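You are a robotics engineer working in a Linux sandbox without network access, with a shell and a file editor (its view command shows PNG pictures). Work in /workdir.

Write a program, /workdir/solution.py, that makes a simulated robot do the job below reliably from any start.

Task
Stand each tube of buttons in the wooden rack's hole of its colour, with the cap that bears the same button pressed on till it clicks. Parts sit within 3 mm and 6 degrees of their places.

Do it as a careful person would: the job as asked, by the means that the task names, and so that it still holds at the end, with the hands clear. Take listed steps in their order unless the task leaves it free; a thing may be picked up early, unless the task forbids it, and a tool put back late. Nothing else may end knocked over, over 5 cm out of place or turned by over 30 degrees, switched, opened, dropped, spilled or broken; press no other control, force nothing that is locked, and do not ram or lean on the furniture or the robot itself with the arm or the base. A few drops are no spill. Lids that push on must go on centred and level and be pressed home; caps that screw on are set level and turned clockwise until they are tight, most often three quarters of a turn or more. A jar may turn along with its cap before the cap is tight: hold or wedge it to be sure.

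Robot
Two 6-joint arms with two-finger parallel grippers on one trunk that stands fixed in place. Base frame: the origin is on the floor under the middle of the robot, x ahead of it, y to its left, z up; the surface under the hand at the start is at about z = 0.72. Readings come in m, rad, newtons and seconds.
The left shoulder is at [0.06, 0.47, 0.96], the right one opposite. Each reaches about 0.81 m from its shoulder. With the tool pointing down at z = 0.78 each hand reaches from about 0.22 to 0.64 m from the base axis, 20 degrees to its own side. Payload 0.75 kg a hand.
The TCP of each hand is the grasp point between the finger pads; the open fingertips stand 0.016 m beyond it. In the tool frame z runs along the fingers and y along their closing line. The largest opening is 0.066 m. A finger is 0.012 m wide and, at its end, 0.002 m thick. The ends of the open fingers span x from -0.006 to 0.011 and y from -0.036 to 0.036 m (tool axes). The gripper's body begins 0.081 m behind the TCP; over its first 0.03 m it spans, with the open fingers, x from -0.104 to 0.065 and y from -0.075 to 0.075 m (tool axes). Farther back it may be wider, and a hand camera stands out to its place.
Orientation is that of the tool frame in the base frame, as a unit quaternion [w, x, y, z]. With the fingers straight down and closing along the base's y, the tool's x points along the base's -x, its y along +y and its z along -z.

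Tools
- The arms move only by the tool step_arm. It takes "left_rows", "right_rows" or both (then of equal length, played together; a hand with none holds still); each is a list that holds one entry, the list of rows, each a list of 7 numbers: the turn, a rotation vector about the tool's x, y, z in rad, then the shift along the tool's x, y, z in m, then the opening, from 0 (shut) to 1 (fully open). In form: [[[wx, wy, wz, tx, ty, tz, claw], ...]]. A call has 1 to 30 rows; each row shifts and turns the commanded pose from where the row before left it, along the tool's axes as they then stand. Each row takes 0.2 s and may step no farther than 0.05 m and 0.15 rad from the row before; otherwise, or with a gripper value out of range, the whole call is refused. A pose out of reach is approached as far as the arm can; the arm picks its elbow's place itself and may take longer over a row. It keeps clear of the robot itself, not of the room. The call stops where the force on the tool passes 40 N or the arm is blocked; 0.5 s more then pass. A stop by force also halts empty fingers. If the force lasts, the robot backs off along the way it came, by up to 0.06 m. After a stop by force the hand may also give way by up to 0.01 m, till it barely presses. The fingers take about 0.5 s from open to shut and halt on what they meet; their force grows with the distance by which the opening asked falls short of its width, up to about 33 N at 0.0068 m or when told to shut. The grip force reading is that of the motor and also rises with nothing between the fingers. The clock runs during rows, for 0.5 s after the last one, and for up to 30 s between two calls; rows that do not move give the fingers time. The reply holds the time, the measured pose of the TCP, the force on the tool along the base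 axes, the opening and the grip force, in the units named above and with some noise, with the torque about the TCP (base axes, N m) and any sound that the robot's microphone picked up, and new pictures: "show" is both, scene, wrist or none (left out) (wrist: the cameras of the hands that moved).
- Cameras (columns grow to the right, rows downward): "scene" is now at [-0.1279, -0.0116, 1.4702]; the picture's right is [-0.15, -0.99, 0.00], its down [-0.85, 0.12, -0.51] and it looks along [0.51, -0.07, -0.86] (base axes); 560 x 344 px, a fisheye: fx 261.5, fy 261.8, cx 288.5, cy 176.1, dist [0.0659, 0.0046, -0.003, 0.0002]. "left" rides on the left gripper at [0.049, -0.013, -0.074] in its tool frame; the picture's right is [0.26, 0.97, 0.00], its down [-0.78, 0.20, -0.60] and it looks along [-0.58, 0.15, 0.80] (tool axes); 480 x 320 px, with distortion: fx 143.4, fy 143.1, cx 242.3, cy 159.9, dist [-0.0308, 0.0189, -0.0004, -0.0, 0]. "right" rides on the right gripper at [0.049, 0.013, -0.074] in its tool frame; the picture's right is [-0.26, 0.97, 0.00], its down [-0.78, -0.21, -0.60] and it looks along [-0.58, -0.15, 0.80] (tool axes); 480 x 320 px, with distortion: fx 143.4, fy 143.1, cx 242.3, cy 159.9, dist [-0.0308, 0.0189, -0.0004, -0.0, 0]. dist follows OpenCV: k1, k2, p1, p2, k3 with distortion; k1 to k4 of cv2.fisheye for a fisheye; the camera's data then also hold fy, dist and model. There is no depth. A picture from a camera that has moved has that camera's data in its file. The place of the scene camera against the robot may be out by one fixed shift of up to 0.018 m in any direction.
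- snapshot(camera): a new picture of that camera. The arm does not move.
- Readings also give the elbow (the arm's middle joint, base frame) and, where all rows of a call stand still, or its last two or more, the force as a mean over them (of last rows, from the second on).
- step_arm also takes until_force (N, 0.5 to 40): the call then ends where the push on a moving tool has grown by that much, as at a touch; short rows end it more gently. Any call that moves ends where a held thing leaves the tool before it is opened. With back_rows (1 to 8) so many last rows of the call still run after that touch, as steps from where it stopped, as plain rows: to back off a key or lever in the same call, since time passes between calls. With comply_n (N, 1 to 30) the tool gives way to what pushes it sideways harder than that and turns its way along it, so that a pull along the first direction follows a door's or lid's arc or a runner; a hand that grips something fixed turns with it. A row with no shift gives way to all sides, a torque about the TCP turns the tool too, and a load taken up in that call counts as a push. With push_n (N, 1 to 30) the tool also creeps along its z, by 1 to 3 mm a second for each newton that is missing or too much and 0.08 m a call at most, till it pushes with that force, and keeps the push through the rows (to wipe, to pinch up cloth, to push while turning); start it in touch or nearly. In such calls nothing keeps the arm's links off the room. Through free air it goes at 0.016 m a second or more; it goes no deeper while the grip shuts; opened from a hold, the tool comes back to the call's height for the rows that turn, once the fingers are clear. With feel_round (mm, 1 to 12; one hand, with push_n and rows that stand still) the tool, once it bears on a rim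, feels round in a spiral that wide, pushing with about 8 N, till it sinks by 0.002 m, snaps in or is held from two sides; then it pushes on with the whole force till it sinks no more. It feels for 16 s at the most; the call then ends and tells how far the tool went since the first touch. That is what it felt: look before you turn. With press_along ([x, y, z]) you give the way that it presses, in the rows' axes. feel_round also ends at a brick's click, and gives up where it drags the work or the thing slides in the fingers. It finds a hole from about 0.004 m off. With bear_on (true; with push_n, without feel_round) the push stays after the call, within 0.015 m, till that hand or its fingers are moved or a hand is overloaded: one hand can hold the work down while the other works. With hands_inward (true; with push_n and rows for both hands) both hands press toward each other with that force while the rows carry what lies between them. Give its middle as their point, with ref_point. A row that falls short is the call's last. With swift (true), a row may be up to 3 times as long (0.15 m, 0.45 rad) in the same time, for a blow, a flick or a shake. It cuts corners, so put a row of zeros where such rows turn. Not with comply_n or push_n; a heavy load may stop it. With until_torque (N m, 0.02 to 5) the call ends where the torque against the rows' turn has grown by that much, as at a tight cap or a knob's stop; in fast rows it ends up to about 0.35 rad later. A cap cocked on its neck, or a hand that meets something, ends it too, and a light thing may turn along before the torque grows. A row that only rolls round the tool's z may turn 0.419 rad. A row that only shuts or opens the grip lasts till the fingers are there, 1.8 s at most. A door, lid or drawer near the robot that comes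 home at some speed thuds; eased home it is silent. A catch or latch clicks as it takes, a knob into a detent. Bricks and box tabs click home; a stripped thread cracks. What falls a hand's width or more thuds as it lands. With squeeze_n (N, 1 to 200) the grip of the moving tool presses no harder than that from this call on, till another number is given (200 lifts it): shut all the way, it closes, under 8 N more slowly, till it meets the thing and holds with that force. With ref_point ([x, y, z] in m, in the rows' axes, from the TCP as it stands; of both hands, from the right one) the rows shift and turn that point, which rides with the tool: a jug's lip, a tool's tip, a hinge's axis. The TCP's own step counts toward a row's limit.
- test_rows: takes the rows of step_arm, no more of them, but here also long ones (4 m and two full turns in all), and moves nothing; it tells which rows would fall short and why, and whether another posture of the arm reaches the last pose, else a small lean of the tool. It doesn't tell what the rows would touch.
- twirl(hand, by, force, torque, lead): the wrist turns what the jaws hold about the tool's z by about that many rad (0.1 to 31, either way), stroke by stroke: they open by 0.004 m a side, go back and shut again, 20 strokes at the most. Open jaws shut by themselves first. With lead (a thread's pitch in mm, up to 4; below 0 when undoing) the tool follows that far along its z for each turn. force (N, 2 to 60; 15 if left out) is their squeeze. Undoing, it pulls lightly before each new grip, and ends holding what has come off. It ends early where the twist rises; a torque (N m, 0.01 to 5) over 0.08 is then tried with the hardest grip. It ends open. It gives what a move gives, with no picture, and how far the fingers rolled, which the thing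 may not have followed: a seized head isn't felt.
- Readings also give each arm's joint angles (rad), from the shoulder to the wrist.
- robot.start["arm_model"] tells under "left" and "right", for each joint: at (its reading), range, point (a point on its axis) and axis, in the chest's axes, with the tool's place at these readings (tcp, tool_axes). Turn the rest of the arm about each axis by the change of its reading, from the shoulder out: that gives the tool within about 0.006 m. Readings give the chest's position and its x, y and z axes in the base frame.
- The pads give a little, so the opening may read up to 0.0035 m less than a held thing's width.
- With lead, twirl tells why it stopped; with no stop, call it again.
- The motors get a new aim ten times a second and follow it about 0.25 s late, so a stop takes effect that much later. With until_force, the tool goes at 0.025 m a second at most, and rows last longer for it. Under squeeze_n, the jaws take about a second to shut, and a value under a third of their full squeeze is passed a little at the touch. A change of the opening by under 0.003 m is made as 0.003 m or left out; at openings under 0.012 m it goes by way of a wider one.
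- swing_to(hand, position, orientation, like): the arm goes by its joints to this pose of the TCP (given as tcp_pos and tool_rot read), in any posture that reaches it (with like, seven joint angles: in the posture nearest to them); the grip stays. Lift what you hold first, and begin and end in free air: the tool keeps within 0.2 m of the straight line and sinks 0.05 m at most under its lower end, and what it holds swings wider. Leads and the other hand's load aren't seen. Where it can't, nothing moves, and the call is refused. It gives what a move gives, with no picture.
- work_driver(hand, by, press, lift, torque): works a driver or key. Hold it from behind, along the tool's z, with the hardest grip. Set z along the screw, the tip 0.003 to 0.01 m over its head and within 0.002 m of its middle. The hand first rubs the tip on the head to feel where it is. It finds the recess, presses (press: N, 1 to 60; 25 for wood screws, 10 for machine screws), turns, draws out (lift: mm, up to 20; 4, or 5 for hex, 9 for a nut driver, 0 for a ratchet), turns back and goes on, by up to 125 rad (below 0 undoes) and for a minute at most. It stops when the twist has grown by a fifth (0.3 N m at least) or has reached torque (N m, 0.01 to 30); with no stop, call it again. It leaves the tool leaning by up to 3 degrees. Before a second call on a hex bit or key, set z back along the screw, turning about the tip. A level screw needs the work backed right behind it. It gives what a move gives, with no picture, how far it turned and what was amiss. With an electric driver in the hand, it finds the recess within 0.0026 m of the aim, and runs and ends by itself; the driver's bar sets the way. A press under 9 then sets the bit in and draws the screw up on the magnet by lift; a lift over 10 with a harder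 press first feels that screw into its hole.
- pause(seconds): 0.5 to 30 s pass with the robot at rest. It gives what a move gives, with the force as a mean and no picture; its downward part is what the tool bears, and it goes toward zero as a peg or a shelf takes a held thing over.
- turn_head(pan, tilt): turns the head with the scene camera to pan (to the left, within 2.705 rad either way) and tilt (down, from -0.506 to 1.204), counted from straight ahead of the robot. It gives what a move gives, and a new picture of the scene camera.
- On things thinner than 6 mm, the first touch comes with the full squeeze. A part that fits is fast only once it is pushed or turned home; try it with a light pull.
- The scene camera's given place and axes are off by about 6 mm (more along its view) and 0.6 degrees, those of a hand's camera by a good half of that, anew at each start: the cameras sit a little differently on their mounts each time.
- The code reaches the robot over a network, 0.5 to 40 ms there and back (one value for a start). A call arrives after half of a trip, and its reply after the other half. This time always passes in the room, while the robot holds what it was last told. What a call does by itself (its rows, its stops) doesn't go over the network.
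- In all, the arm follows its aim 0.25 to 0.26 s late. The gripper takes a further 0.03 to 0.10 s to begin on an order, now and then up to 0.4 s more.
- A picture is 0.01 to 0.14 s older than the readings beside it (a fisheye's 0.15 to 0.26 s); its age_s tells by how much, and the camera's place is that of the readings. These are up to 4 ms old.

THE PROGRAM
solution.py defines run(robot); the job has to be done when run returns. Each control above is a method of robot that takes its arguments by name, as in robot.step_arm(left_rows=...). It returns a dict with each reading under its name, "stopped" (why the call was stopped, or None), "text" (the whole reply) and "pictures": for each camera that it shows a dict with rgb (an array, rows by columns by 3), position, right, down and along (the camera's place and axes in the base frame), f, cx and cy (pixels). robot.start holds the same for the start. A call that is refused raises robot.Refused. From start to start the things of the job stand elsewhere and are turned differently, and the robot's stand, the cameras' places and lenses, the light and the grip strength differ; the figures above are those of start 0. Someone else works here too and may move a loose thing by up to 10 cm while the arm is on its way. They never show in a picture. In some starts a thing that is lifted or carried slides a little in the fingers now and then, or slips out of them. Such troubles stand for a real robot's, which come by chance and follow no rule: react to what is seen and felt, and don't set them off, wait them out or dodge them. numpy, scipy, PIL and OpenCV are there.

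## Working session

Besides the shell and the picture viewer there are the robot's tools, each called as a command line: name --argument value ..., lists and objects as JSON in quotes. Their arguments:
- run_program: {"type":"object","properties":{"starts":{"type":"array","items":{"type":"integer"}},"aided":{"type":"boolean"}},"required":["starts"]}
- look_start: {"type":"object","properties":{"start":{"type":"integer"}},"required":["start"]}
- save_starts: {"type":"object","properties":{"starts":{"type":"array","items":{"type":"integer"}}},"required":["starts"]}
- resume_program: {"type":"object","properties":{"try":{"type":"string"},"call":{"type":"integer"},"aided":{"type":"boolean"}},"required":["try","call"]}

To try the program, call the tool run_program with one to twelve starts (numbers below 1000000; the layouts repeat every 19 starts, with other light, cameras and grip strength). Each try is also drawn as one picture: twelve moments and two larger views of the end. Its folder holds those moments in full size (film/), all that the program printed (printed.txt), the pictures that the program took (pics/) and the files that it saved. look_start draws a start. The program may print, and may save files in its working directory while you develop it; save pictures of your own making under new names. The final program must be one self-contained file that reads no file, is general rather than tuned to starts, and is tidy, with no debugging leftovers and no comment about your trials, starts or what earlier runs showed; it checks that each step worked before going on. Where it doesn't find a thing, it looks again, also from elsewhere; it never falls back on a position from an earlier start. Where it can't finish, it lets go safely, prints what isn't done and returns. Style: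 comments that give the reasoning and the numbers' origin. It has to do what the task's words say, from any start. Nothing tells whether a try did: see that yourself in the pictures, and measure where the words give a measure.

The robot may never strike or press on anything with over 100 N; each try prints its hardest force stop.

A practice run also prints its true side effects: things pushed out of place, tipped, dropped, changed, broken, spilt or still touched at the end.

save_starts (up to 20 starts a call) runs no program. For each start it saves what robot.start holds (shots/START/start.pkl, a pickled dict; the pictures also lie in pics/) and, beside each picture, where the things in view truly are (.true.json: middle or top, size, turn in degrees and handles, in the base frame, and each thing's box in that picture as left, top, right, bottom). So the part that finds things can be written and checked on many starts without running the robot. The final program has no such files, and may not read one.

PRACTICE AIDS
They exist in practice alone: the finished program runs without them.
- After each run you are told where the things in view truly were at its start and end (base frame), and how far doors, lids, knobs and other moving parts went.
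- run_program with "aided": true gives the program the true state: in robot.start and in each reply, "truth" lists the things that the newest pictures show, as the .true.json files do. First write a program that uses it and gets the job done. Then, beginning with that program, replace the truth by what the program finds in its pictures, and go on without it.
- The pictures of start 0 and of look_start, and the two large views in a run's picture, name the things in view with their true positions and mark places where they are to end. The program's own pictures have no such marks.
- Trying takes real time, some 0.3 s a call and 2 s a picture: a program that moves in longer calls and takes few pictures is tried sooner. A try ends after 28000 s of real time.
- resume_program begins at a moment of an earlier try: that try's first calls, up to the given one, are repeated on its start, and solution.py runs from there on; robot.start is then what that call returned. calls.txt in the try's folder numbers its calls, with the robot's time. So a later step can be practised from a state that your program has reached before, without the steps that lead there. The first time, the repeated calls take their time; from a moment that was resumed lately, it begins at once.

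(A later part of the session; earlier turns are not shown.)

run_program --starts '[104,205,306,407,508,609,710,811]' --aided true

```text
start 104: the program ran to its end; ended at 645 s after 549 calls; force stops 0; side effects: none; picture: runs/017_start104/film.png
truly, at the start (base frame, m): tube rack middle [0.445, 0.12, 0.742], turned -90.0 degrees; black button tube middle [0.357, 0.097, 0.76], turned 3.0 degrees; blue button tube middle [0.301, 0.455, 0.76], turned 23.0 degrees; green button tube middle [0.461, 0.359, 0.76], turned 110.0 degrees; yellow button tube middle [0.256, 0.251, 0.76], turned -116.0 degrees; orange button tube middle [0.528, 0.173, 0.76], turned -154.0 degrees; red button tube middle [0.364, 0.269, 0.76], turned 96.0 degrees; pink button tube middle [0.49, 0.551, 0.76], turned -138.0 degrees; black button cap middle [0.299, -0.17, 0.728], turned -101.0 degrees; blue button cap middle [0.345, -0.016, 0.728], turned 49.0 degrees; green button cap middle [0.461, -0.135, 0.728], turned -46.0 degrees; yellow button cap middle [0.304, 0.338, 0.728], turned -66.0 degrees; orange button cap middle [0.351, -0.255, 0.728], turned 31.0 degrees; red button cap middle [0.276, -0.256, 0.728], turned -39.0 degrees; pink button cap middle [0.318, 0.193, 0.728], turned 69.0 degrees; thread spool middle [0.52, -0.11, 0.741], turned -90.0 degrees
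truly, at the end (base frame, m): tube rack middle [0.445, 0.12, 0.742], turned -90.0 degrees; black button tube middle [0.455, 0.275, 0.774], turned 28.0 degrees; blue button tube middle [0.454, 0.224, 0.774], turned -35.0 degrees; green button tube middle [0.454, 0.172, 0.774], turned 89.0 degrees; yellow button tube middle [0.455, 0.12, 0.774], turned -123.0 degrees; orange button tube middle [0.455, 0.067, 0.774], turned -166.0 degrees; red button tube middle [0.455, 0.016, 0.774], turned 95.0 degrees; pink button tube middle [0.456, -0.035, 0.774], turned -142.0 degrees; black button cap middle [0.455, 0.275, 0.812], turned -86.0 degrees; blue button cap middle [0.454, 0.224, 0.812], turned 47.0 degrees; green button cap middle [0.454, 0.172, 0.812], turned -59.0 degrees; yellow button cap middle [0.455, 0.12, 0.812], turned 176.0 degrees; orange button cap middle [0.455, 0.067, 0.812], turned 139.0 degrees; red button cap middle [0.455, 0.016, 0.812], turned -77.0 degrees; pink button cap middle [0.456, -0.035, 0.812], turned 109.0 degrees; sorting tub middle [0.585, 0.47, 0.74], turned -6.0 degrees
truly, parts that move: scale tare button slides from 0 (shut) to 2 (open) mm: -0 at the start, -0 to -0 on the way, -0 at the end
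all seven tubes stand capped in their holes

start 205: the program ran to its end; ended at 861 s after 747 calls; force stops 5, the hardest at 42 N; side effects: none; picture: runs/017_start205/film.png
truly, at the start (base frame, m): tube rack middle [0.503, -0.032, 0.742], turned -86.0 degrees; black button tube middle [0.33, 0.006, 0.76], turned 125.0 degrees; blue button tube middle [0.409, 0.274, 0.76], turned -74.0 degrees; green button tube middle [0.34, 0.354, 0.76], turned 74.0 degrees; yellow button tube middle [0.39, 0.169, 0.76], turned -163.0 degrees; orange button tube middle [0.382, -0.06, 0.76], turned 15.0 degrees; red button tube middle [0.307, 0.276, 0.76], turned -59.0 degrees; pink button tube middle [0.439, 0.21, 0.76], turned 180.0 degrees; black button cap middle [0.356, -0.296, 0.728], turned -71.0 degrees; blue button cap middle [0.398, -0.169, 0.728], turned 87.0 degrees; green button cap middle [0.493, -0.288, 0.728], turned -28.0 degrees; yellow button cap middle [0.401, 0.05, 0.728], turned 67.0 degrees; orange button cap middle [0.365, -0.388, 0.728], turned 150.0 degrees; red button cap middle [0.533, -0.38, 0.728], turned 77.0 degrees; pink button cap middle [0.33, -0.137, 0.728], turned -37.0 degrees; thread spool middle [0.57, -0.26, 0.741], turned -90.0 degrees
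truly, at the end (base frame, m): tube rack middle [0.503, -0.032, 0.742], turned -86.0 degrees; black button tube middle [0.501, 0.124, 0.774], turned 148.0 degrees; blue button tube middle [0.505, 0.073, 0.774], turned -73.0 degrees; green button tube middle [0.51, 0.02, 0.774], turned -41.0 degrees; yellow button tube middle [0.513, -0.032, 0.774], turned 160.0 degrees; orange button tube middle [0.517, -0.084, 0.774], turned -27.0 degrees; red button tube middle [0.521, -0.134, 0.774], turned -62.0 degrees; pink button tube middle [0.525, -0.186, 0.774], turned 128.0 degrees; black button cap middle [0.501, 0.124, 0.812], turned -34.0 degrees; blue button cap middle [0.505, 0.073, 0.812], turned 57.0 degrees; green button cap middle [0.51, 0.02, 0.812], turned -33.0 degrees; yellow button cap middle [0.513, -0.032, 0.812], turned 84.0 degrees; orange button cap middle [0.517, -0.084, 0.812], turned 115.0 degrees; red button cap middle [0.521, -0.134, 0.812], turned 102.0 degrees; pink button cap middle [0.525, -0.186, 0.812], turned -24.0 degrees; thread spool middle [0.585, -0.32, 0.741], turned -90.0 degrees
truly, parts that move: scale tare button slides from 0 (shut) to 2 (open) mm: -0 at the start, -0 to -0 on the way, -0 at the end
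pink cap: stopped in row 1 (right hand): the force on the tool passed its limit at 41 N (the readings are from after the stop); the commanded pose is now the measured one
pink cap: stopped in row 1 (right hand): the force on the tool passed its limit at 40 N (the readings are from after the stop); the commanded pose is now the measured one
pink cap: stopped in row 1 (right hand): the force on the tool passed its limit at 42 N (the readings are from after the stop); the commanded pose is now the measured one
pink cap: stopped in row 1 (right hand): the force on the tool passed its limit at 40 N (the readings are from after the stop); the commanded pose is now the measured one
pink cap: stopped in row 1 (right hand): the force on the tool passed its limit at 40 N (the readings are from after the stop); the commanded pose is now the measured one
not done: pink cap not clicked

start 306: the program ran to its end; ended at 618 s after 517 calls; force stops 0; side effects: none; picture: runs/017_start306/film.png
truly, at the start (base frame, m): tube rack middle [0.445, 0.02, 0.742], turned -90.0 degrees; black button tube middle [0.267, 0.17, 0.76], turned 67.0 degrees; blue button tube middle [0.342, -0.046, 0.76], turned -112.0 degrees; green button tube middle [0.466, 0.446, 0.76], turned 42.0 degrees; yellow button tube middle [0.527, 0.118, 0.76], turned -109.0 degrees; orange button tube middle [0.412, 0.264, 0.76], turned 66.0 degrees; red button tube middle [0.347, 0.297, 0.76], turned 38.0 degrees; pink button tube middle [0.346, 0.229, 0.76], turned 89.0 degrees; black button cap middle [0.347, 0.026, 0.728], turned -30.0 degrees; blue button cap middle [0.243, -0.061, 0.728], turned 61.0 degrees; green button cap middle [0.431, -0.231, 0.728], turned 89.0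 degrees; yellow button cap middle [0.368, -0.241, 0.728], turned 136.0 degrees; orange button cap middle [0.525, -0.332, 0.728], turned -39.0 degrees; red button cap middle [0.358, -0.325, 0.728], turned 146.0 degrees; pink button cap middle [0.311, -0.159, 0.728], turned -37.0 degrees; thread spool middle [0.52, -0.21, 0.741], turned -90.0 degrees
truly, at the end (base frame, m): tube rack middle [0.445, 0.02, 0.742], turned -90.0 degrees; black button tube middle [0.455, 0.176, 0.774], turned 72.0 degrees; blue button tube middle [0.455, 0.124, 0.774], turned -91.0 degrees; green button tube middle [0.455, 0.072, 0.774], turned -73.0 degrees; yellow button tube middle [0.454, 0.02, 0.774], turned -121.0 degrees; orange button tube middle [0.455, -0.032, 0.774], turned 74.0 degrees; red button tube middle [0.454, -0.084, 0.774], turned 90.0 degrees; pink button tube middle [0.454, -0.136, 0.774], turned 34.0 degrees; black button cap middle [0.455, 0.176, 0.812], turned -24.0 degrees; blue button cap middle [0.455, 0.124, 0.812], turned 121.0 degrees; green button cap middle [0.455, 0.072, 0.812], turned 96.0 degrees; yellow button cap middle [0.454, 0.02, 0.812], turned -118.0 degrees; orange button cap middle [0.455, -0.032, 0.812], turned -23.0 degrees; red button cap middle [0.454, -0.084, 0.812], turned 120.0 degrees; pink button cap middle [0.454, -0.136, 0.812], turned -33.0 degrees; thread spool middle [0.535, -0.27, 0.741], turned -90.0 degrees
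truly, parts that move: scale tare button slides from 0 (shut) to 2 (open) mm: -0 at the start, -0 to -0 on the way, -0 at the end
all seven tubes stand capped in their holes

start 407: the program ran to its end; ended at 719 s after 576 calls; force stops 0; side effects: none; picture: runs/017_start407/film.png
truly, at the start (base frame, m): tube rack middle [0.553, 0.063, 0.742], turned -91.0 degrees; black button tube middle [0.46, 0.008, 0.76], turned -115.0 degrees; blue button tube middle [0.455, 0.105, 0.76], turned 139.0 degrees; green button tube middle [0.47, 0.216, 0.76], turned -56.0 degrees; yellow button tube middle [0.41, 0.371, 0.76], turned 164.0 degrees; orange button tube middle [0.375, 0.265, 0.76], turned 166.0 degrees; red button tube middle [0.482, 0.301, 0.76], turned 92.0 degrees; pink button tube middle [0.384, 0.068, 0.76], turned -18.0 degrees; black button cap middle [0.42, -0.28, 0.728], turned -46.0 degrees; blue button cap middle [0.426, -0.344, 0.728], turned 0.0 degrees; green button cap middle [0.558, -0.215, 0.728], turned 162.0 degrees; yellow button cap middle [0.463, -0.085, 0.728], turned 71.0 degrees; orange button cap middle [0.533, -0.321, 0.728], turned -23.0 degrees; red button cap middle [0.464, -0.163, 0.728], turned -28.0 degrees; pink button cap middle [0.49, -0.253, 0.728], turned 165.0 degrees; thread spool middle [0.62, -0.21, 0.741], turned -90.0 degrees
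truly, at the end (base frame, m): tube rack middle [0.553, 0.063, 0.742], turned -91.0 degrees; black button tube middle [0.564, 0.218, 0.774], turned -108.0 degrees; blue button tube middle [0.563, 0.166, 0.774], turned 151.0 degrees; green button tube middle [0.563, 0.114, 0.774], turned -59.0 degrees; yellow button tube middle [0.562, 0.062, 0.774], turned -172.0 degrees; orange button tube middle [0.562, 0.01, 0.774], turned -113.0 degrees; red button tube middle [0.562, -0.041, 0.774], turned 145.0 degrees; pink button tube middle [0.56, -0.093, 0.774], turned -40.0 degrees; black button cap middle [0.564, 0.218, 0.812], turned -22.0 degrees; blue button cap middle [0.563, 0.166, 0.812], turned 59.0 degrees; green button cap middle [0.563, 0.114, 0.812], turned -173.0 degrees; yellow button cap middle [0.562, 0.062, 0.812], turned 56.0 degrees; orange button cap middle [0.562, 0.01, 0.812], turned 78.0 degrees; red button cap middle [0.562, -0.041, 0.812], turned 50.0 degrees; pink button cap middle [0.56, -0.093, 0.812], turned -125.0 degrees; thread spool middle [0.635, -0.27, 0.741], turned -90.0 degrees
truly, parts that move: scale tare button slides from 0 (shut) to 2 (open) mm: -0 at the start, -0 to -0 on the way, -0 at the end
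all seven tubes stand capped in their holes

start 508: the program ran to its end; ended at 745 s after 602 calls; force stops 0; side effects: none; picture: runs/017_start508/film.png
truly, at the start (base frame, m): tube rack middle [0.558, 0.08, 0.742], turned -88.0 degrees; black button tube middle [0.481, 0.388, 0.76], turned -12.0 degrees; blue button tube middle [0.451, 0.32, 0.76], turned 156.0 degrees; green button tube middle [0.439, -0.115, 0.76], turned -158.0 degrees; yellow button tube middle [0.536, 0.35, 0.76], turned 40.0 degrees; orange button tube middle [0.421, 0.069, 0.76], turned -149.0 degrees; red button tube middle [0.378, 0.125, 0.76], turned -84.0 degrees; pink button tube middle [0.381, 0.283, 0.76], turned 122.0 degrees; black button cap middle [0.376, 0.003, 0.728], turned 179.0 degrees; blue button cap middle [0.446, -0.003, 0.728], turned -91.0 degrees; green button cap middle [0.448, -0.177, 0.728], turned 104.0 degrees; yellow button cap middle [0.447, -0.242, 0.728], turned -157.0 degrees; orange button cap middle [0.606, -0.333, 0.728], turned -35.0 degrees; red button cap middle [0.557, -0.189, 0.728], turned 3.0 degrees; pink button cap middle [0.376, -0.285, 0.728], turned -158.0 degrees; thread spool middle [0.62, -0.16, 0.741], turned -90.0 degrees
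truly, at the end (base frame, m): tube rack middle [0.558, 0.08, 0.742], turned -88.0 degrees; black button tube middle [0.563, 0.236, 0.774], turned -11.0 degrees; blue button tube middle [0.565, 0.184, 0.774], turned 57.0 degrees; green button tube middle [0.566, 0.132, 0.774], turned -169.0 degrees; yellow button tube middle [0.568, 0.08, 0.774], turned 61.0 degrees; orange button tube middle [0.569, 0.029, 0.774], turned -156.0 degrees; red button tube middle [0.571, -0.023, 0.774], turned -90.0 degrees; pink button tube middle [0.572, -0.075, 0.774], turned 80.0 degrees; black button cap middle [0.563, 0.236, 0.812], turned 180.0 degrees; blue button cap middle [0.565, 0.184, 0.812], turned -115.0 degrees; green button cap middle [0.566, 0.132, 0.812], turned 62.0 degrees; yellow button cap middle [0.568, 0.08, 0.812], turned 162.0 degrees; orange button cap middle [0.569, 0.029, 0.812], turned -35.0 degrees; red button cap middle [0.571, -0.023, 0.812], turned -1.0 degrees; pink button cap middle [0.572, -0.075, 0.812], turned 149.0 degrees
truly, parts that move: scale tare button slides from 0 (shut) to 2 (open) mm: -0 at the start, -0 to -0 on the way, -0 at the end
all seven tubes stand capped in their holes

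start 609: the program ran to its end; ended at 717 s after 578 calls; force stops 0; side effects: none; picture: runs/017_start609/film.png
truly, at the start (base frame, m): tube rack middle [0.511, -0.019, 0.742], turned -88.0 degrees; black button tube middle [0.345, 0.034, 0.76], turned 9.0 degrees; blue button tube middle [0.477, 0.234, 0.76], turned 106.0 degrees; green button tube middle [0.417, 0.15, 0.76], turned -16.0 degrees; yellow button tube middle [0.523, 0.374, 0.76], turned -15.0 degrees; orange button tube middle [0.398, 0.216, 0.76], turned -44.0 degrees; red button tube middle [0.399, 0.038, 0.76], turned 38.0 degrees; pink button tube middle [0.413, 0.323, 0.76], turned 46.0 degrees; black button cap middle [0.403, -0.375, 0.728], turned 97.0 degrees; blue button cap middle [0.482, -0.414, 0.728], turned -3.0 degrees; green button cap middle [0.493, -0.284, 0.728], turned -2.0 degrees; yellow button cap middle [0.376, -0.08, 0.728], turned 115.0 degrees; orange button cap middle [0.339, -0.287, 0.728], turned -114.0 degrees; red button cap middle [0.542, -0.407, 0.728], turned 100.0 degrees; pink button cap middle [0.375, -0.175, 0.728], turned -46.0 degrees; thread spool middle [0.585, -0.32, 0.741], turned -90.0 degrees
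truly, at the end (base frame, m): tube rack middle [0.511, -0.019, 0.742], turned -88.0 degrees; black button tube middle [0.516, 0.137, 0.774], turned 16.0 degrees; blue button tube middle [0.518, 0.085, 0.774], turned 83.0 degrees; green button tube middle [0.52, 0.033, 0.774], turned 27.0 degrees; yellow button tube middle [0.522, -0.019, 0.774], turned -36.0 degrees; orange button tube middle [0.523, -0.071, 0.774], turned -102.0 degrees; red button tube middle [0.525, -0.123, 0.774], turned 19.0 degrees; pink button tube middle [0.526, -0.175, 0.774], turned 29.0 degrees; black button cap middle [0.516, 0.137, 0.812], turned 156.0 degrees; blue button cap middle [0.518, 0.085, 0.812], turned 39.0 degrees; green button cap middle [0.52, 0.033, 0.812], turned -5.0 degrees; yellow button cap middle [0.522, -0.019, 0.812], turned 169.0 degrees; orange button cap middle [0.523, -0.071, 0.812], turned -2.0 degrees; red button cap middle [0.525, -0.123, 0.812], turned 129.0 degrees; pink button cap middle [0.526, -0.175, 0.812], turned -42.0 degrees; thread spool middle [0.585, -0.32, 0.741], turned -90.0 degrees
truly, parts that move: scale tare button slides from 0 (shut) to 2 (open) mm: -0 at the start, -0 to -0 on the way, -0 at the end
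all seven tubes stand capped in their holes

start 710: the program ran to its end; ended at 855 s after 673 calls; force stops 0; side effects: none; picture: runs/017_start710/film.png
truly, at the start (base frame, m): tube rack middle [0.508, -0.026, 0.742], turned -91.0 degrees; black button tube middle [0.386, -0.059, 0.76], turned 41.0 degrees; blue button tube middle [0.375, 0.074, 0.76], turned 88.0 degrees; green button tube middle [0.431, 0.043, 0.76], turned 4.0 degrees; yellow button tube middle [0.399, 0.258, 0.76], turned -113.0 degrees; orange button tube middle [0.307, -0.045, 0.76], turned -159.0 degrees; red button tube middle [0.436, 0.337, 0.76], turned 78.0 degrees; pink button tube middle [0.495, 0.25, 0.76], turned 91.0 degrees; black button cap middle [0.547, -0.4, 0.728], turned 44.0 degrees; blue button cap middle [0.39, -0.402, 0.728], turned 160.0 degrees; green button cap middle [0.406, -0.253, 0.728], turned -171.0 degrees; yellow button cap middle [0.34, 0.174, 0.728], turned 92.0 degrees; orange button cap middle [0.473, -0.302, 0.728], turned -9.0 degrees; red button cap middle [0.474, -0.384, 0.728], turned -111.0 degrees; pink button cap middle [0.337, -0.202, 0.728], turned -43.0 degrees; thread spool middle [0.57, -0.26, 0.741], turned -90.0 degrees
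truly, at the end (base frame, m): tube rack middle [0.508, -0.026, 0.742], turned -91.0 degrees; black button tube middle [0.521, 0.129, 0.774], turned 33.0 degrees; blue button tube middle [0.52, 0.076, 0.774], turned 129.0 degrees; green button tube middle [0.52, 0.026, 0.774], turned -6.0 degrees; yellow button tube middle [0.519, -0.027, 0.774], turned -84.0 degrees; orange button tube middle [0.517, -0.079, 0.774], turned -148.0 degrees; red button tube middle [0.517, -0.13, 0.774], turned 78.0 degrees; pink button tube middle [0.515, -0.182, 0.774], turned 33.0 degrees; black button cap middle [0.521, 0.129, 0.812], turned 94.0 degrees; blue button cap middle [0.52, 0.076, 0.812], turned -135.0 degrees; green button cap middle [0.52, 0.026, 0.812], turned 175.0 degrees; yellow button cap middle [0.519, -0.027, 0.812], turned 134.0 degrees; orange button cap middle [0.517, -0.079, 0.812], turned 100.0 degrees; red button cap middle [0.517, -0.13, 0.812], turned -26.0 degrees; pink button cap middle [0.515, -0.182, 0.812], turned -9.0 degrees; thread spool middle [0.585, -0.32, 0.741], turned -90.0 degrees
truly, parts that move: scale tare button slides from 0 (shut) to 2 (open) mm: -0 at the start, -0 to -0 on the way, -0 at the end
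all seven tubes stand capped in their holes

start 811: the program ran to its end; ended at 674 s after 556 calls; force stops 0; side effects: none; picture: runs/017_start811/film.png
truly, at the start (base frame, m): tube rack middle [0.515, -0.001, 0.742], turned -89.0 degrees; black button tube middle [0.337, 0.104, 0.76], turned 85.0 degrees; blue button tube middle [0.468, 0.314, 0.76], turned -156.0 degrees; green button tube middle [0.407, -0.008, 0.76], turned -146.0 degrees; yellow button tube middle [0.347, -0.035, 0.76], turned -7.0 degrees; orange button tube middle [0.413, 0.159, 0.76], turned 153.0 degrees; red button tube middle [0.383, 0.233, 0.76], turned -39.0 degrees; pink button tube middle [0.4, 0.084, 0.76], turned 18.0 degrees; black button cap middle [0.408, -0.076, 0.728], turned -51.0 degrees; blue button cap middle [0.325, -0.132, 0.728], turned -134.0 degrees; green button cap middle [0.503, -0.26, 0.728], turned 15.0 degrees; yellow button cap middle [0.384, -0.325, 0.728], turned 114.0 degrees; orange button cap middle [0.398, -0.416, 0.728], turned -40.0 degrees; red button cap middle [0.426, -0.205, 0.728], turned 92.0 degrees; pink button cap middle [0.407, -0.26, 0.728], turned 4.0 degrees; thread spool middle [0.57, -0.26, 0.741], turned -90.0 degrees
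truly, at the end (base frame, m): tube rack middle [0.515, -0.001, 0.742], turned -89.0 degrees; black button tube middle [0.522, 0.154, 0.774], turned 104.0 degrees; blue button tube middle [0.523, 0.102, 0.774], turned 98.0 degrees; green button tube middle [0.524, 0.051, 0.774], turned -104.0 degrees; yellow button tube middle [0.526, -0.001, 0.774], turned -49.0 degrees; orange button tube middle [0.526, -0.053, 0.774], turned 127.0 degrees; red button tube middle [0.528, -0.105, 0.774], turned -52.0 degrees; pink button tube middle [0.528, -0.158, 0.774], turned 39.0 degrees; black button cap middle [0.522, 0.154, 0.812], turned -58.0 degrees; blue button cap middle [0.523, 0.102, 0.812], turned -148.0 degrees; green button cap middle [0.524, 0.051, 0.812], turned 13.0 degrees; yellow button cap middle [0.526, -0.001, 0.812], turned 90.0 degrees; orange button cap middle [0.526, -0.053, 0.812], turned -51.0 degrees; red button cap middle [0.528, -0.105, 0.812], turned -176.0 degrees; pink button cap middle [0.528, -0.158, 0.812], turned -24.0 degrees; thread spool middle [0.585, -0.32, 0.741], turned -90.0 degrees
truly, parts that move: scale tare button slides from 0 (shut) to 2 (open) mm: -0 at the start, -0 to -0 on the way, -0 at the end
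all seven tubes stand capped in their holes
```

```bash
cd /workdir; python3 dev/s1.py 017; grep "pink cap" -A22 runs/017_start205/dbg.txt | sed -n '/PLAN pink cap/,$p' | grep -v again | head -60 | cut -c1-140
```

```text
runs/017_start104/dbg.txt rrrrllll loc:bluT 0.53F 3 | [287]pinC l0.5: [304] NOTE check_rack h...pppppS23 | [357]blaC l0.6: h.....pppppppp TOPl0.2ppppppS31 | 
runs/017_start205/dbg.txt rrrrllll | [155]greT l0.5: H[170]([-1,0,6] -0.06 4.8/5.1 [0,-1,-1]/3) h.. | [327]pinC r0.1: h.....ppppppp TOPr0.3pppppppp TOPr0.1ppppppp TOPr0.5pppppppp TOPr0.7pppppppp TOPr0.3pppppppp | [518]oraC r0.3: h...ppppppp TOPr0.3pppppS26 | [683]blaC l0.3: h....ppppppp TOPl0.3pppppS30
runs/017_start306/dbg.txt rrrrllll | [467]greC r0.6: a(0.61 0.87 e3.1) h...... h...ppppS19
runs/017_start407/dbg.txt rrrrllll | [118]yelT l0.6: a(0.68 0.98 e3.1) h..... | [283]yelC l0.6: h....... h.........pppS21 | 
runs/017_start508/dbg.txt rrrrllll | [234]pinT r0.6: a(0.49 0.32 e2.9) h.... | [266]oraT l0.8: H[280]([-1,0,2] 0.00 3.7/3.7 [-3,0,2]/0) H[283]([0,0,0] 0.00 4.4/3.7 [-4,0,3]/0) h.... H[292]([1,0,0] 0.00 3.2/3.4 [-3,0,4]/0) H[294]([-15,-1,11] -0.18 3.3/3.5 [-13,3,1]/0) | [360]pinC r0.6: h........ H[387]([0,0,-1] -0.13 2.6/2.5 [-1,0,0]/6) h....ppppS20 | [524]oraC r0.8: a(0.35 0.89 e3.1) h.....pppS18 | 
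runs/017_start609/dbg.txt rrrrllll | 
runs/017_start710/dbg.txt rrrrllll loc:greC 0.3F 11 | [575]greC r0.7: H[587]([0,0,0] 0.00 2.9/3.0 norack [-2,-3,1]/0) H[589]([0,0,0] 0.00 2.7/2.8 [-2,-3,2]/0) H[592]([0,0,0] 0.00 2.7/1.2 [0,-4,1]/1) h...... H[605]([0,0,0] 0.00 2.5/2.4 [-1,-4,1]/1) h........ H[617]([0,0,0] 0.00 2.5/2.3 [-1,-4,2]/1) h....... H[632]([0,0,-1] -0.17 2.2/2.3 [-1,-3,1]/7) h........ h.....ppppS15
runs/017_start811/dbg.txt rrrrllll | [424]oraC r0.4: H[443]([2,0,2] 0.07 2.2/2.4 [0,1,0]/4) h..ppS14 | 
[327] PLAN pink cap right 0.1278 0.1 None [0.3303, -0.136]
[338] held pink cap [0.117, 0.1634, -0.0462] 0 sup 2.758 2.93 False T[0.2,-1.3,0.6]/0
[340] held pink cap [0.3875, 0.2206, -0.4265] 0 sup 1.657 2.329 True T[1.9,-1.3,0.4]/0
[343] held pink cap [-0.005, -0.0593, -0.1426] 0 sup 2.857 2.857 True T[1.9,0.8,-0.4]/1
[345] hover [-1.1, 0.4, -2.5]
[346] feel [-0.5, 1.1, -5.5] [2.3, 2.6, 5.6]
[347] feel [-0.1, 1.6, -6.3] [3.6, 2.2, 9.3]
[348] feel [-0.1, 1.6, -6.4] [3.2, 1.9, 8.8]
[349] feel [-2.0, -0.2, -9.6] [-0.9, 0.8, 3.6]
[350] feel [-2.3, -0.4, -12.5] [1.9, 1.1, 5.5]
[351] held pink cap [0.0253, 0.0602, -0.1314] 0 sup 3.124 3.207 True T[1.6,0.2,0.4]/2
[352] press 0 [-1.4, 0.1, 1.5] [-10.2, -7.2, 5.9] 
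[353] press 0 [-0.8, 0.4, 1.3] [-14.3, -9.9, 6.6] 
[354] press 0 [-0.0, 1.0, 1.1] [0.3, -0.6, 14.0] 
[355] press 0 [-0.0279, 0.8626, 0.9119] [-1.4, -2.5, 16.4] 
[356] press 0 [-0.157, 1.0069, 0.8167] [0.6, 1.3, 20.0] 
[357] press 0 [-0.145, 0.457, 0.3159] [2.0, 1.2, 23.4] 
[358] press 0 [-0.8015, 0.2291, 0.1264] [-9.3, -5.2, 25.6] 
[362] HOME pink cap [-0.7742, 0.2854, 0.8499] [0.8889, 1.0, 0.1429, 0.9286, 1.0] 0.9617 T[1.3,0.9,0.0]/0
[363] TOP right 0.3
[365] HOME pink cap [-0.4961, 0.6414, 0.4582] [0.8333, 0.9286, 0.7143, 0.9286, 1.0] 0.9682 T[1.3,0.9,0.0]/0
[369] top [-0.6, 1.0, 3.1] [2.6, 1.2, 5.7]
[370] top [0.3818, 0.999, 0.9172] [2.1, 0.7, 5.5]
[371] top [0.5202, 1.0801, -0.9851] [2.5, 0.6, 7.3]
[372] top [0.9, 1.3, -1.3] [-3.8, -0.3, 7.2]
[373] top [0.7, 1.3, -1.4] [5.1, 3.0, 7.8]
[374] press 0 [0.7, 1.6, 16.5] [8.6, 3.5, 11.2] 
[375] press 0 [0.4, 1.4, 16.5] [3.9, 1.6, 12.5] 
[376] press 0 [0.1, 1.0, 16.4] [10.0, 4.7, 19.0] 
[377] press 0 [-0.2, 0.6, 16.3] [0.3, -0.2, 20.8] 
[378] press 0 [-0.3, 0.6, 16.3] [1.4, -0.5, 24.3] 
[379] press 0 [-0.7, 0.4, 16.3] [-5.3, -3.1, 26.9] 
[380] press 0 [-0.8, 0.6, 16.2] [5.6, 2.1, 33.0] 
[381] press 0 [-0.5, 0.4, 16.1] [-0.4, 0.0, 36.4] 
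[386] HOME pink cap [0.0993, 0.4073, 0.3076] [0.9444, 1.0, 0.5, 0.9286, 0.8125] 0.9623 T[1.3,-0.1,0.0]/0
[387] TOP right 0.1
[389] HOME pink cap [-0.4017, -0.1876, 0.8937] [0.8889, 1.0, 0.2857, 0.7857, 1.0] 0.962 T[1.3,-0.1,0.0]/0
[393] top [-1.6, 0.2, 1.6] [1.9, 0.9, 6.1]
[394] top [-1.9, -0.2, -1.2] [-15.3, -9.2, 4.6]
[395] top [-0.7, 0.9, -1.1] [-16.1, -8.2, 8.2]
[396] top [-0.3, 1.2, -1.0] [-18.8, -10.2, 6.4]
[397] press 0 [0.0, 1.6, 16.9] [0.8, 1.0, 11.2] 
[398] press 0 [-0.1, 1.5, 16.6] [10.4, 7.0, 18.0] 
[399] press 0 [-0.4, 0.8, 16.6] [-0.2, -0.2, 18.5] 
[400] press 0 [-0.9, 0.1, 16.1] [13.2, 7.5, 24.2] 
[401] press 0 [-0.7, 0.2, 16.1] [2.4, 2.4, 26.1] 
[402] press 0 [-0.8, 0.1, 16.0] [8.5, 5.6, 32.1] 
[403] press 0 [-1.3, -0.2, 15.9] [-6.6, -2.7, 33.4] 
[408] HOME pink cap [-0.158, -0.1879, 0.6282] [1.0, 1.0, 0.2857, 0.7857, 1.0] 0.9628 T[1.3,-0.1,0.0]/0
[408] TOP right 0.5
[410] HOME pink cap [-0.0248, 0.585, 0.4556] [0.8333, 1.0, 0.6429, 0.9286, 0.5] 0.9411 T[1.3,-0.1,0.0]/0
[414] top [-0.5, -0.7, 3.9] [0.1, 0.0, 5.8]
[415] top [-0.7, -1.7, 0.0] [-5.2, -3.5, 4.5]
[416] top [-0.6, -1.2, -0.9] [-12.3, -6.1, 6.8]
[417] top [0.1861, -0.9368, -0.889] [-8.5, -4.5, 7.9]
[418] top [0.0881, -0.6302, -0.8728] [-13.2, -5.6, 5.6]
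[419] press 0 [1.1, -1.4, 16.8] [4.0, -0.3, 10.9] 
[420] press 0 [1.8, -1.3, 16.8] [7.1, 1.9, 14.6] 
[421] press 0 [-0.1, -2.0, 16.4] [-2.0, -1.0, 15.4] 
[422] press 0 [0.3, -1.5, 16.3] [6.1, 0.1, 21.7] 
```

```bash
cd /workdir && ls && wc -l src/* && cat src/60_job.py
```

```text
__pycache__
dev
pics
runs
shots
solution.py
src
start0
view
   87 src/10_base.py
  175 src/15_view.py
  225 src/20_arm.py
  222 src/30_rack.py
  214 src/35_find.py
  346 src/40_see.py
   72 src/50_plan.py
  340 src/60_job.py
 1681 total


# --------------------------------------------------------------------- the job
# Where else to try if a part will not go in: along and across the fingers' lean. The pads
# centre it across, so the error along is the likelier one.
SEARCH = np.array([[0, 0], [0, 0], [2, 0], [-2, 0], [0, 2], [0, -2], [4, 0], [-4, 0]]) * 1e-3
# The tilt (rad) from which a thing that is let go on the table comes upright: a tube would
# fall from 0.36, where its middle is over its edge.
RIGHTS_ITSELF = {"tube": 0.2, "cap": 0.6}


class Job(Sight):
    """Plans the carries and makes them."""

    def __init__(self, robot):
        super().__init__(robot)
        self.table = None       # the outline of what is known to be table
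        self.last = None, None  # the arm that worked last, and the thing that it set down

    # ------------------------------------------------------------ what to do next
    def costs(self, arm, thing, place, hold=None, leans=LEANS, full=False):
        """Costs and tool axes, by lean, of taking a thing from a place or leaving it there."""
        feet = [hold.foot if hold else grasp_foot(thing.kind, lean) for lean in leans]
        play = PLAY if place[2] < TABLE + 0.005 else PLAY / 2
        return pose_costs(arm, place, leans, feet, 2 * thing.radius + play, self.posts(thing, full),
                          self.rack(), self.clutter)

    def doubts(self, thing):
        """Added costs, by arm and lean, so that what has failed is tried another way."""
        costs = np.zeros((2, len(LEANS)))
        for arm, lean in thing.failed:
            costs[self.arms.index(arm)] += 0.5 * (np.abs(LEANS - lean) < 0.15)
        return costs

    def stance(self, hold, place, tilt=0.04):
        """Cost and tool axes of the best way to have the held thing at a place: upright, or
        if need be tilted by up to `tilt`. A tube's hole allows it about 0.08 rad."""
        tilts = np.array([0, -0.5, 0.5, -1, 1]) * tilt
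        cost, R = self.costs(hold.arm, hold.thing, place, hold, hold.lean + tilts)
        cost += 30 * np.abs(tilts)
        return cost.min(), R[cost.argmin()]

    def axes_for(self, hold, place, tilt=0.04):
        cost, R = self.stance(hold, place, tilt)
        if not np.isfinite(cost):
            raise Trouble(f"no room for the {hold.arm.side} hand with the {hold.thing.name}")
        return R

    def spots(self, thing, near=0.0):
        """Free places in front of the rack to set a thing down, the nearer to y = `near` the better."""
        o, Q = self.rack()
        places = o + block(np.arange(-0.3, 0.31, 0.02), np.arange(-0.18, -0.085, 0.015), [TABLE - RACK_TOP]) @ Q.T
        posts = self.posts(thing)
        room = np.min(np.linalg.norm(places[:, None, :2] - posts[:, :2], axis=2) - posts[:, 2], 1, initial=1)
        room = np.minimum(room, self.clutter.distance(places))
        merit = np.minimum(room, 0.06) - 0.1 * np.abs(places[:, 1] - near) - np.maximum(0.27 - places[:, 0], 0)
        chosen = []
        for k in np.argsort(-merit):
            if room[k] > 0.035 and places[k, 0] > DECK_FRONT + 0.045 and len(chosen) < 8 \
                    and cv2.pointPolygonTest(self.table, tuple(places[k, :2]), True) > -0.015 \
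                    and all(norm(places[k] - spot) > 0.04 for spot in chosen):
                chosen.append(places[k])
        return chosen

    def plan(self, thing, direct, relay):
        """Cost, arm, lean and goal of the best next carry: home, or to a spot on the way there."""
        def both(place, full=False):
            return np.array([self.costs(arm, thing, place, full=full)[0] for arm in self.arms])

        take, leave = both(at(thing.xy, TABLE)) + self.doubts(thing), both(self.home(thing))
        plans = [(take + leave + (0 if direct else np.inf), None)]
        for spot in self.spots(thing) if relay else []:
            there = both(spot, not direct)
            plans.append((take + there + (there + leave).min() + 1.5, spot))
        cost, spot = min(plans, key=lambda plan: plan[0].min())
        k, lean = np.unravel_index(cost.argmin(), cost.shape)
        return cost.min(), self.arms[k], LEANS[lean], spot

    def shut_in(self, thing):
        """Whether the tubes, once in the rack, would bar the way to it."""
        now, later = (min(self.costs(arm, thing, at(thing.xy, TABLE), full=full)[0].min() for arm in self.arms)
                      for full in (False, True))
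        return later > now + 2

    def next_step(self):
        """The cheapest carry that is open: first what would be shut in, then tubes, then caps."""
        seated = {thing.index for thing in self.things if thing.done}
        loose = [thing for thing in self.things if thing.xy is not None and thing.tries < 10]
        ready = [thing for thing in loose if thing.kind == "tube" or thing.index in seated]
        for things in ([thing for thing in loose if self.shut_in(thing)],
                       [thing for thing in ready if thing.kind == "tube"], ready):
            for relay in (False, True):
                plans = [(*self.plan(thing, thing in ready, relay), thing) for thing in things]
                best = min(plans, default=[np.inf],
                           key=lambda plan: plan[0] + 0.5 * (plan[1] is not self.last[0]) - 2 * (plan[4] is self.last[1]))
                if best[0] < (np.inf if relay else 2.5):
                    return best
        return None

    # ------------------------------------------------------------------- handling
    def pick(self, arm, thing, lean):
        """Take a thing off the table, looking again at each stage of the way down."""
        hold = Hold(arm, thing, grasp_foot(thing.kind, lean), lean)
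        R = self.axes_for(hold, at(thing.xy, TABLE))
        turn = np.arctan2(-R[0, 1], R[1, 1]) - arm.bearing(thing.xy)
        z = CLEAR + 0.04 - (R @ hold.foot)[2]
        self.find_again(self.look_at(arm, thing.xy, z, min(lean, 0.45), turn), thing, 0.012)
        R = self.axes_for(hold, at(thing.xy, TABLE))
        arm.opening = 2 * thing.radius + PLAY
        self.go(arm, at(thing.xy - (R @ hold.foot)[:2], CLEAR + 0.025), R)
        for above, near in ((0.04 if thing.kind == "tube" else 0.03, 0.003), (0, 0.0013)):
            target = at(thing.xy, TABLE + above)
            arm.move(target - R @ hold.foot, R, step=0.02 if above else 0.007)
            arm.settle(target, R, hold.foot, near, 0.0015 + above / 8)
            foot = self.find_again(self.look(arm), thing, 0.006 if above else 0.004)
        p, axes = arm.pose()
        hold.foot = axes.T @ (foot - p) * [1, 0, 1]     # the pads will centre it
        arm.grip(0)
        self.check_grip(hold)
        self.hold, hold.origin, thing.xy = hold, at(foot, TABLE), None
        self.see_held()
        arm.move(at(p, CLEAR) - (R @ hold.foot)[2] * UP, R, step=0.015)
        self.check_grip(hold)
        self.see_held()
        return hold

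    def check_grip(self, hold):
        """The pads give by up to 3.5 mm, so the gap reads that much less than the thing."""
        if not -0.0045 < hold.arm.gap - 2 * hold.thing.radius < 0.002:
            raise Trouble(f"the {hold.thing.name} is not in the fingers (gap {hold.arm.gap:.4f} m)")

    def hover(self, hold, place, z, tilt=0.04):
        """Carry the held thing till its foot is at the height z above a place, and measure it."""
        for _ in range(3):
            lean, R = hold.lean, self.axes_for(hold, place, tilt)
            self.go(hold.arm, at(place, CLEAR) - R @ hold.foot, R)
            hold.arm.move(at(place, z) - R @ hold.foot, R)
            self.check_grip(hold)
            view = self.see_held()
            if hold.lean == lean:
                break
        return R, view

    def release(self, hold, play):
        arm = hold.arm
        arm.relax()
        arm.grip(2 * hold.thing.radius + play)
        self.hold = None
        p, R = arm.pose()
        arm.move(p + 0.035 * UP, R, step=0.009)
        arm.opening = OPEN

    def set_down(self, hold, spot):
        arm, thing = hold.arm, hold.thing
        R, _ = self.hover(hold, spot, TABLE + 0.018, RIGHTS_ITSELF[thing.kind])
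        arm.move(spot - 0.002 * UP - R @ hold.foot, R, step=0.004, learn=False)
        thing.xy = arm.where(hold.foot)[:2]
        self.release(hold, PLAY)
        self.find_again(self.look(arm), thing, 0.012)

    def enter(self, hold, rim):
        """Find the way into the hole or onto the tube, whose edge is at the height `rim`."""
        arm, thing, self.heard = hold.arm, hold.thing, ""
        R, view = self.hover(hold, self.home(thing), rim + 0.02)
        if not view.shows_rack:
            dbg('NOTE check_rack')
            self.check_rack(arm, self.home(thing), hold.lean)
            R, _ = self.hover(hold, self.home(thing), rim + 0.02)
        for along, across in SEARCH:
            target = at(self.home(thing), rim + 0.005) + along * np.cross(R[:, 1], UP) + across * R[:, 1]
            arm.move(target - R @ hold.foot, R, step=0.005)
            arm.settle(target, R, hold.foot, 0.0014)
            dbg('hover', (arm.where(hold.foot) - target) * 1e3)
            for z in arm.lower(target, R, hold.foot, rim - 0.005, 1.2, 5):
                dbg('feel', (arm.where(hold.foot) - target) * 1e3, arm.force)
            if "snap" in self.heard:
                return R
            # A part that rests on the edge can turn in the fingers and so seem to sink.
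            lean = hold.lean
            if z < rim - 0.005:
                self.see_held()
                if abs(hold.lean - lean) < 0.12 and arm.where(hold.foot)[2] < rim - 0.002:
                    return R
                dbg('NOTE turned')
            self.rise(arm, arm.pose()[0][2] + 0.022)
            self.check_grip(hold)
            self.see_held()
            if hold.lean != lean:
                R, _ = self.hover(hold, self.home(thing), rim + 0.02)
        raise Trouble(f"the {thing.name} does not go in")

    def seat_tube(self, hold):
        arm, tube = hold.arm, hold.thing
        R, home = self.enter(hold, RACK_TOP), self.home(tube)
        arm.move(at((home + arm.where(hold.foot)) / 2, home[2] + 0.001) - R @ hold.foot, R, step=0.005, learn=False)
        dbg('down', (arm.where(hold.foot) - home) * 1e3, arm.force)
        if arm.where(hold.foot)[2] > home[2] + 0.005:
            for z in arm.lower(home, R, hold.foot, home[2] + 0.004, 2, 8):
                dbg('jam', (arm.where(hold.foot) - home) * 1e3, arm.force)
        self.see_held()
        if arm.where(hold.foot)[2] > RACK_TOP - 0.012:
            raise Trouble(f"the {tube.name} does not go down its hole")
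        self.release(hold, PLAY / 2)
        self.confirm(arm, tube)

    def click(self, arm, cap, R, point, z, most):
        """Press, with up to `most` newtons, till the cap is heard to snap home or `point` sinks
        past the height z. A hand that holds the cap keeps under the robot's stop at 40 N."""
        try:
            for _ in arm.lower(self.home(cap), R, point, z, 2.5, most, 2):
                dbg('press', 0, (arm.where(point) - self.home(cap)) * 1e3, arm.force, self.heard)
                if "snap" in self.heard or self.hold and arm.force[2] > 34:
                    break
        except Stopped as stop:
            print(f"{cap.name}: {stop}")
        cap.clicked = "snap" in self.heard

    def seat_cap(self, hold):
        arm, cap = hold.arm, hold.thing
        R = self.enter(hold, MOUTH)
        cap.clicked = "snap" in self.heard
        if not cap.clicked:     # beyond 15 N or so it would slide in the fingers
            self.click(arm, cap, R, hold.foot, self.home(cap)[2] - 0.005, 15)
        self.release(hold, PLAY / 2)
        self.confirm(arm, cap)

    def press_top(self, cap):
        """Press on the button of a cap that has not clicked, with the tips of the shut fingers."""
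        costs, axes = zip(*[self.costs(arm, cap, self.home(cap)) for arm in self.arms])
        costs = np.array(costs) + self.doubts(cap) + [[0.5 * (arm is not self.last[0])] for arm in self.arms]
        i, k = np.unravel_index(costs.argmin(), costs.shape)
        arm, R, top = self.arms[i], axes[i][k], self.home(cap) + (CAP_H + 0.002) * UP
        cap.failed.append((arm, LEANS[k]))
        cap.tries += 2
        dbg('TOP', arm.side, LEANS[k])
        tip = np.array([0.0038 + 0.005 * np.sign(LEANS[k]), 0, 0.016])      # their lowest corner
        self.go(arm, top + 0.03 * UP - R @ tip, R)
        self.confirm(arm, cap)
        self.go(arm, top + 0.03 * UP - R @ tip, R)
        arm.grip(0)
        arm.move(top + 0.005 * UP - R @ tip, R, step=0.007)
        arm.settle(top + 0.005 * UP, R, tip, 0.0015)
        self.heard = ""
        for z in arm.lower(top, R, tip, top[2] - 0.010, 1, 1):
            dbg('top', (arm.where(tip) - top) * 1e3, arm.force)
        self.click(arm, cap, R, tip, top[2] - 0.010, 50)
        arm.relax()
        arm.move(top + 0.025 * UP - R @ tip, R, step=0.009)
        arm.grip(OPEN)
        self.confirm(arm, cap)

    # -------------------------------------------------------------- the whole job
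    def carry_out(self, arm, lean, spot, thing):
        self.last = arm, None if spot is None else thing
        thing.tries += 1
        thing.failed.append((arm, lean))
        hold = self.pick(arm, thing, lean)
        if spot is not None:
            self.set_down(hold, spot)
        elif thing.kind == "tube":
            self.seat_tube(hold)
        else:
            self.seat_cap(hold)
        thing.failed.pop()

    def free_hands(self):
        """Set down what is still held after a mishap, and get the hands open and clear."""
        hold = self.hold
        if hold and hold.arm.gap > 0.01:
            dbg('recover', hold.arm.gap, TRUTH(self, hold.thing, *hold.pose()))
            arm, thing = hold.arm, hold.thing
            self.rise(arm, arm.pose()[0][2] + CLEAR - arm.where(hold.foot)[2])
            spots = self.spots(thing, arm.pose()[0][1]) + [hold.origin]
            self.set_down(hold, min(spots, key=lambda spot: self.stance(hold, spot, RIGHTS_ITSELF[thing.kind])[0]))
        self.hold = None
        for arm in self.arms:
            if arm.opening == 0 and arm.gap > 0.01:
                arm.grip(arm.gap + PLAY)
            self.rise(arm, CLEAR + 0.03)
            if arm.opening < OPEN:
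                arm.grip(OPEN)

    def inspect(self):
        """Look over the rack once more; whether all was as it was thought to be."""
        views = [self.look_at(self.nearer_arm(self.hole(k)), self.hole(k), 0.93) for k in (1, 3, 5)]
        changed = False
        for tube, cap in zip(self.things[:7], self.things[7:]):
            nearest = sorted(views, key=lambda view: norm(view.tcp - self.home(tube)))
            capped = any(self.at_home(view, cap) for view in nearest)
            there = capped or any(self.at_home(view, tube) for view in nearest)
            changed |= (tube.done, cap.done) != (there, capped)
            tube.done, cap.done = there, capped
        return not changed

    def advance(self):
        """Do the next thing that is to be done; False if there is none."""
        self.free_hands()
        for thing in self.things:
            if thing.done and thing.kind == "cap" and not thing.clicked and thing.tries < 10:
                self.press_top(thing)
                return True
            if not thing.done and thing.xy is None and thing.searches < 2 + len(thing.missed) < 8:
                self.find_lost(self.last[0] or self.arms[0], thing)
                return True
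        if step := self.next_step():
            dbg('PLAN', step[4].name, step[1].side, step[0], step[2], step[3], step[4].xy)
            self.carry_out(*step[1:])
            return True
        return not self.inspect()

    def work(self):
        self.survey()
        o, Q = self.rack()
        corners = o + block(*np.outer([*RACK_HALF, 0], [-1, 1])) @ Q.T
        self.table = cv2.convexHull(np.float32(np.r_[self.posts()[:, :2], corners[:, :2]]))
        dbg('rack', self.state[:3], self.order)
        for _ in range(80):     # 14 things take about 20 steps
            try:
                if not self.advance():
                    return
            except Trouble as trouble:
                dbg('TROUBLE', '. .', str(trouble))
                print(trouble)

    def leave(self):
        self.free_hands()
        for arm in self.arms:
            self.park(arm)


def run(robot):
    job = Job(robot)
    for stage in (job.work, job.leave):
        try:
            stage()
        except (Trouble, robot.Refused) as trouble:
            print("cannot go on:", trouble)
    undone = [thing.name + " not clicked" * thing.done for thing in job.things
              if not thing.done or thing.kind == "cap" and not thing.clicked]
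    print("not done: " + ", ".join(undone) if undone else "all seven tubes stand capped in their holes")
```

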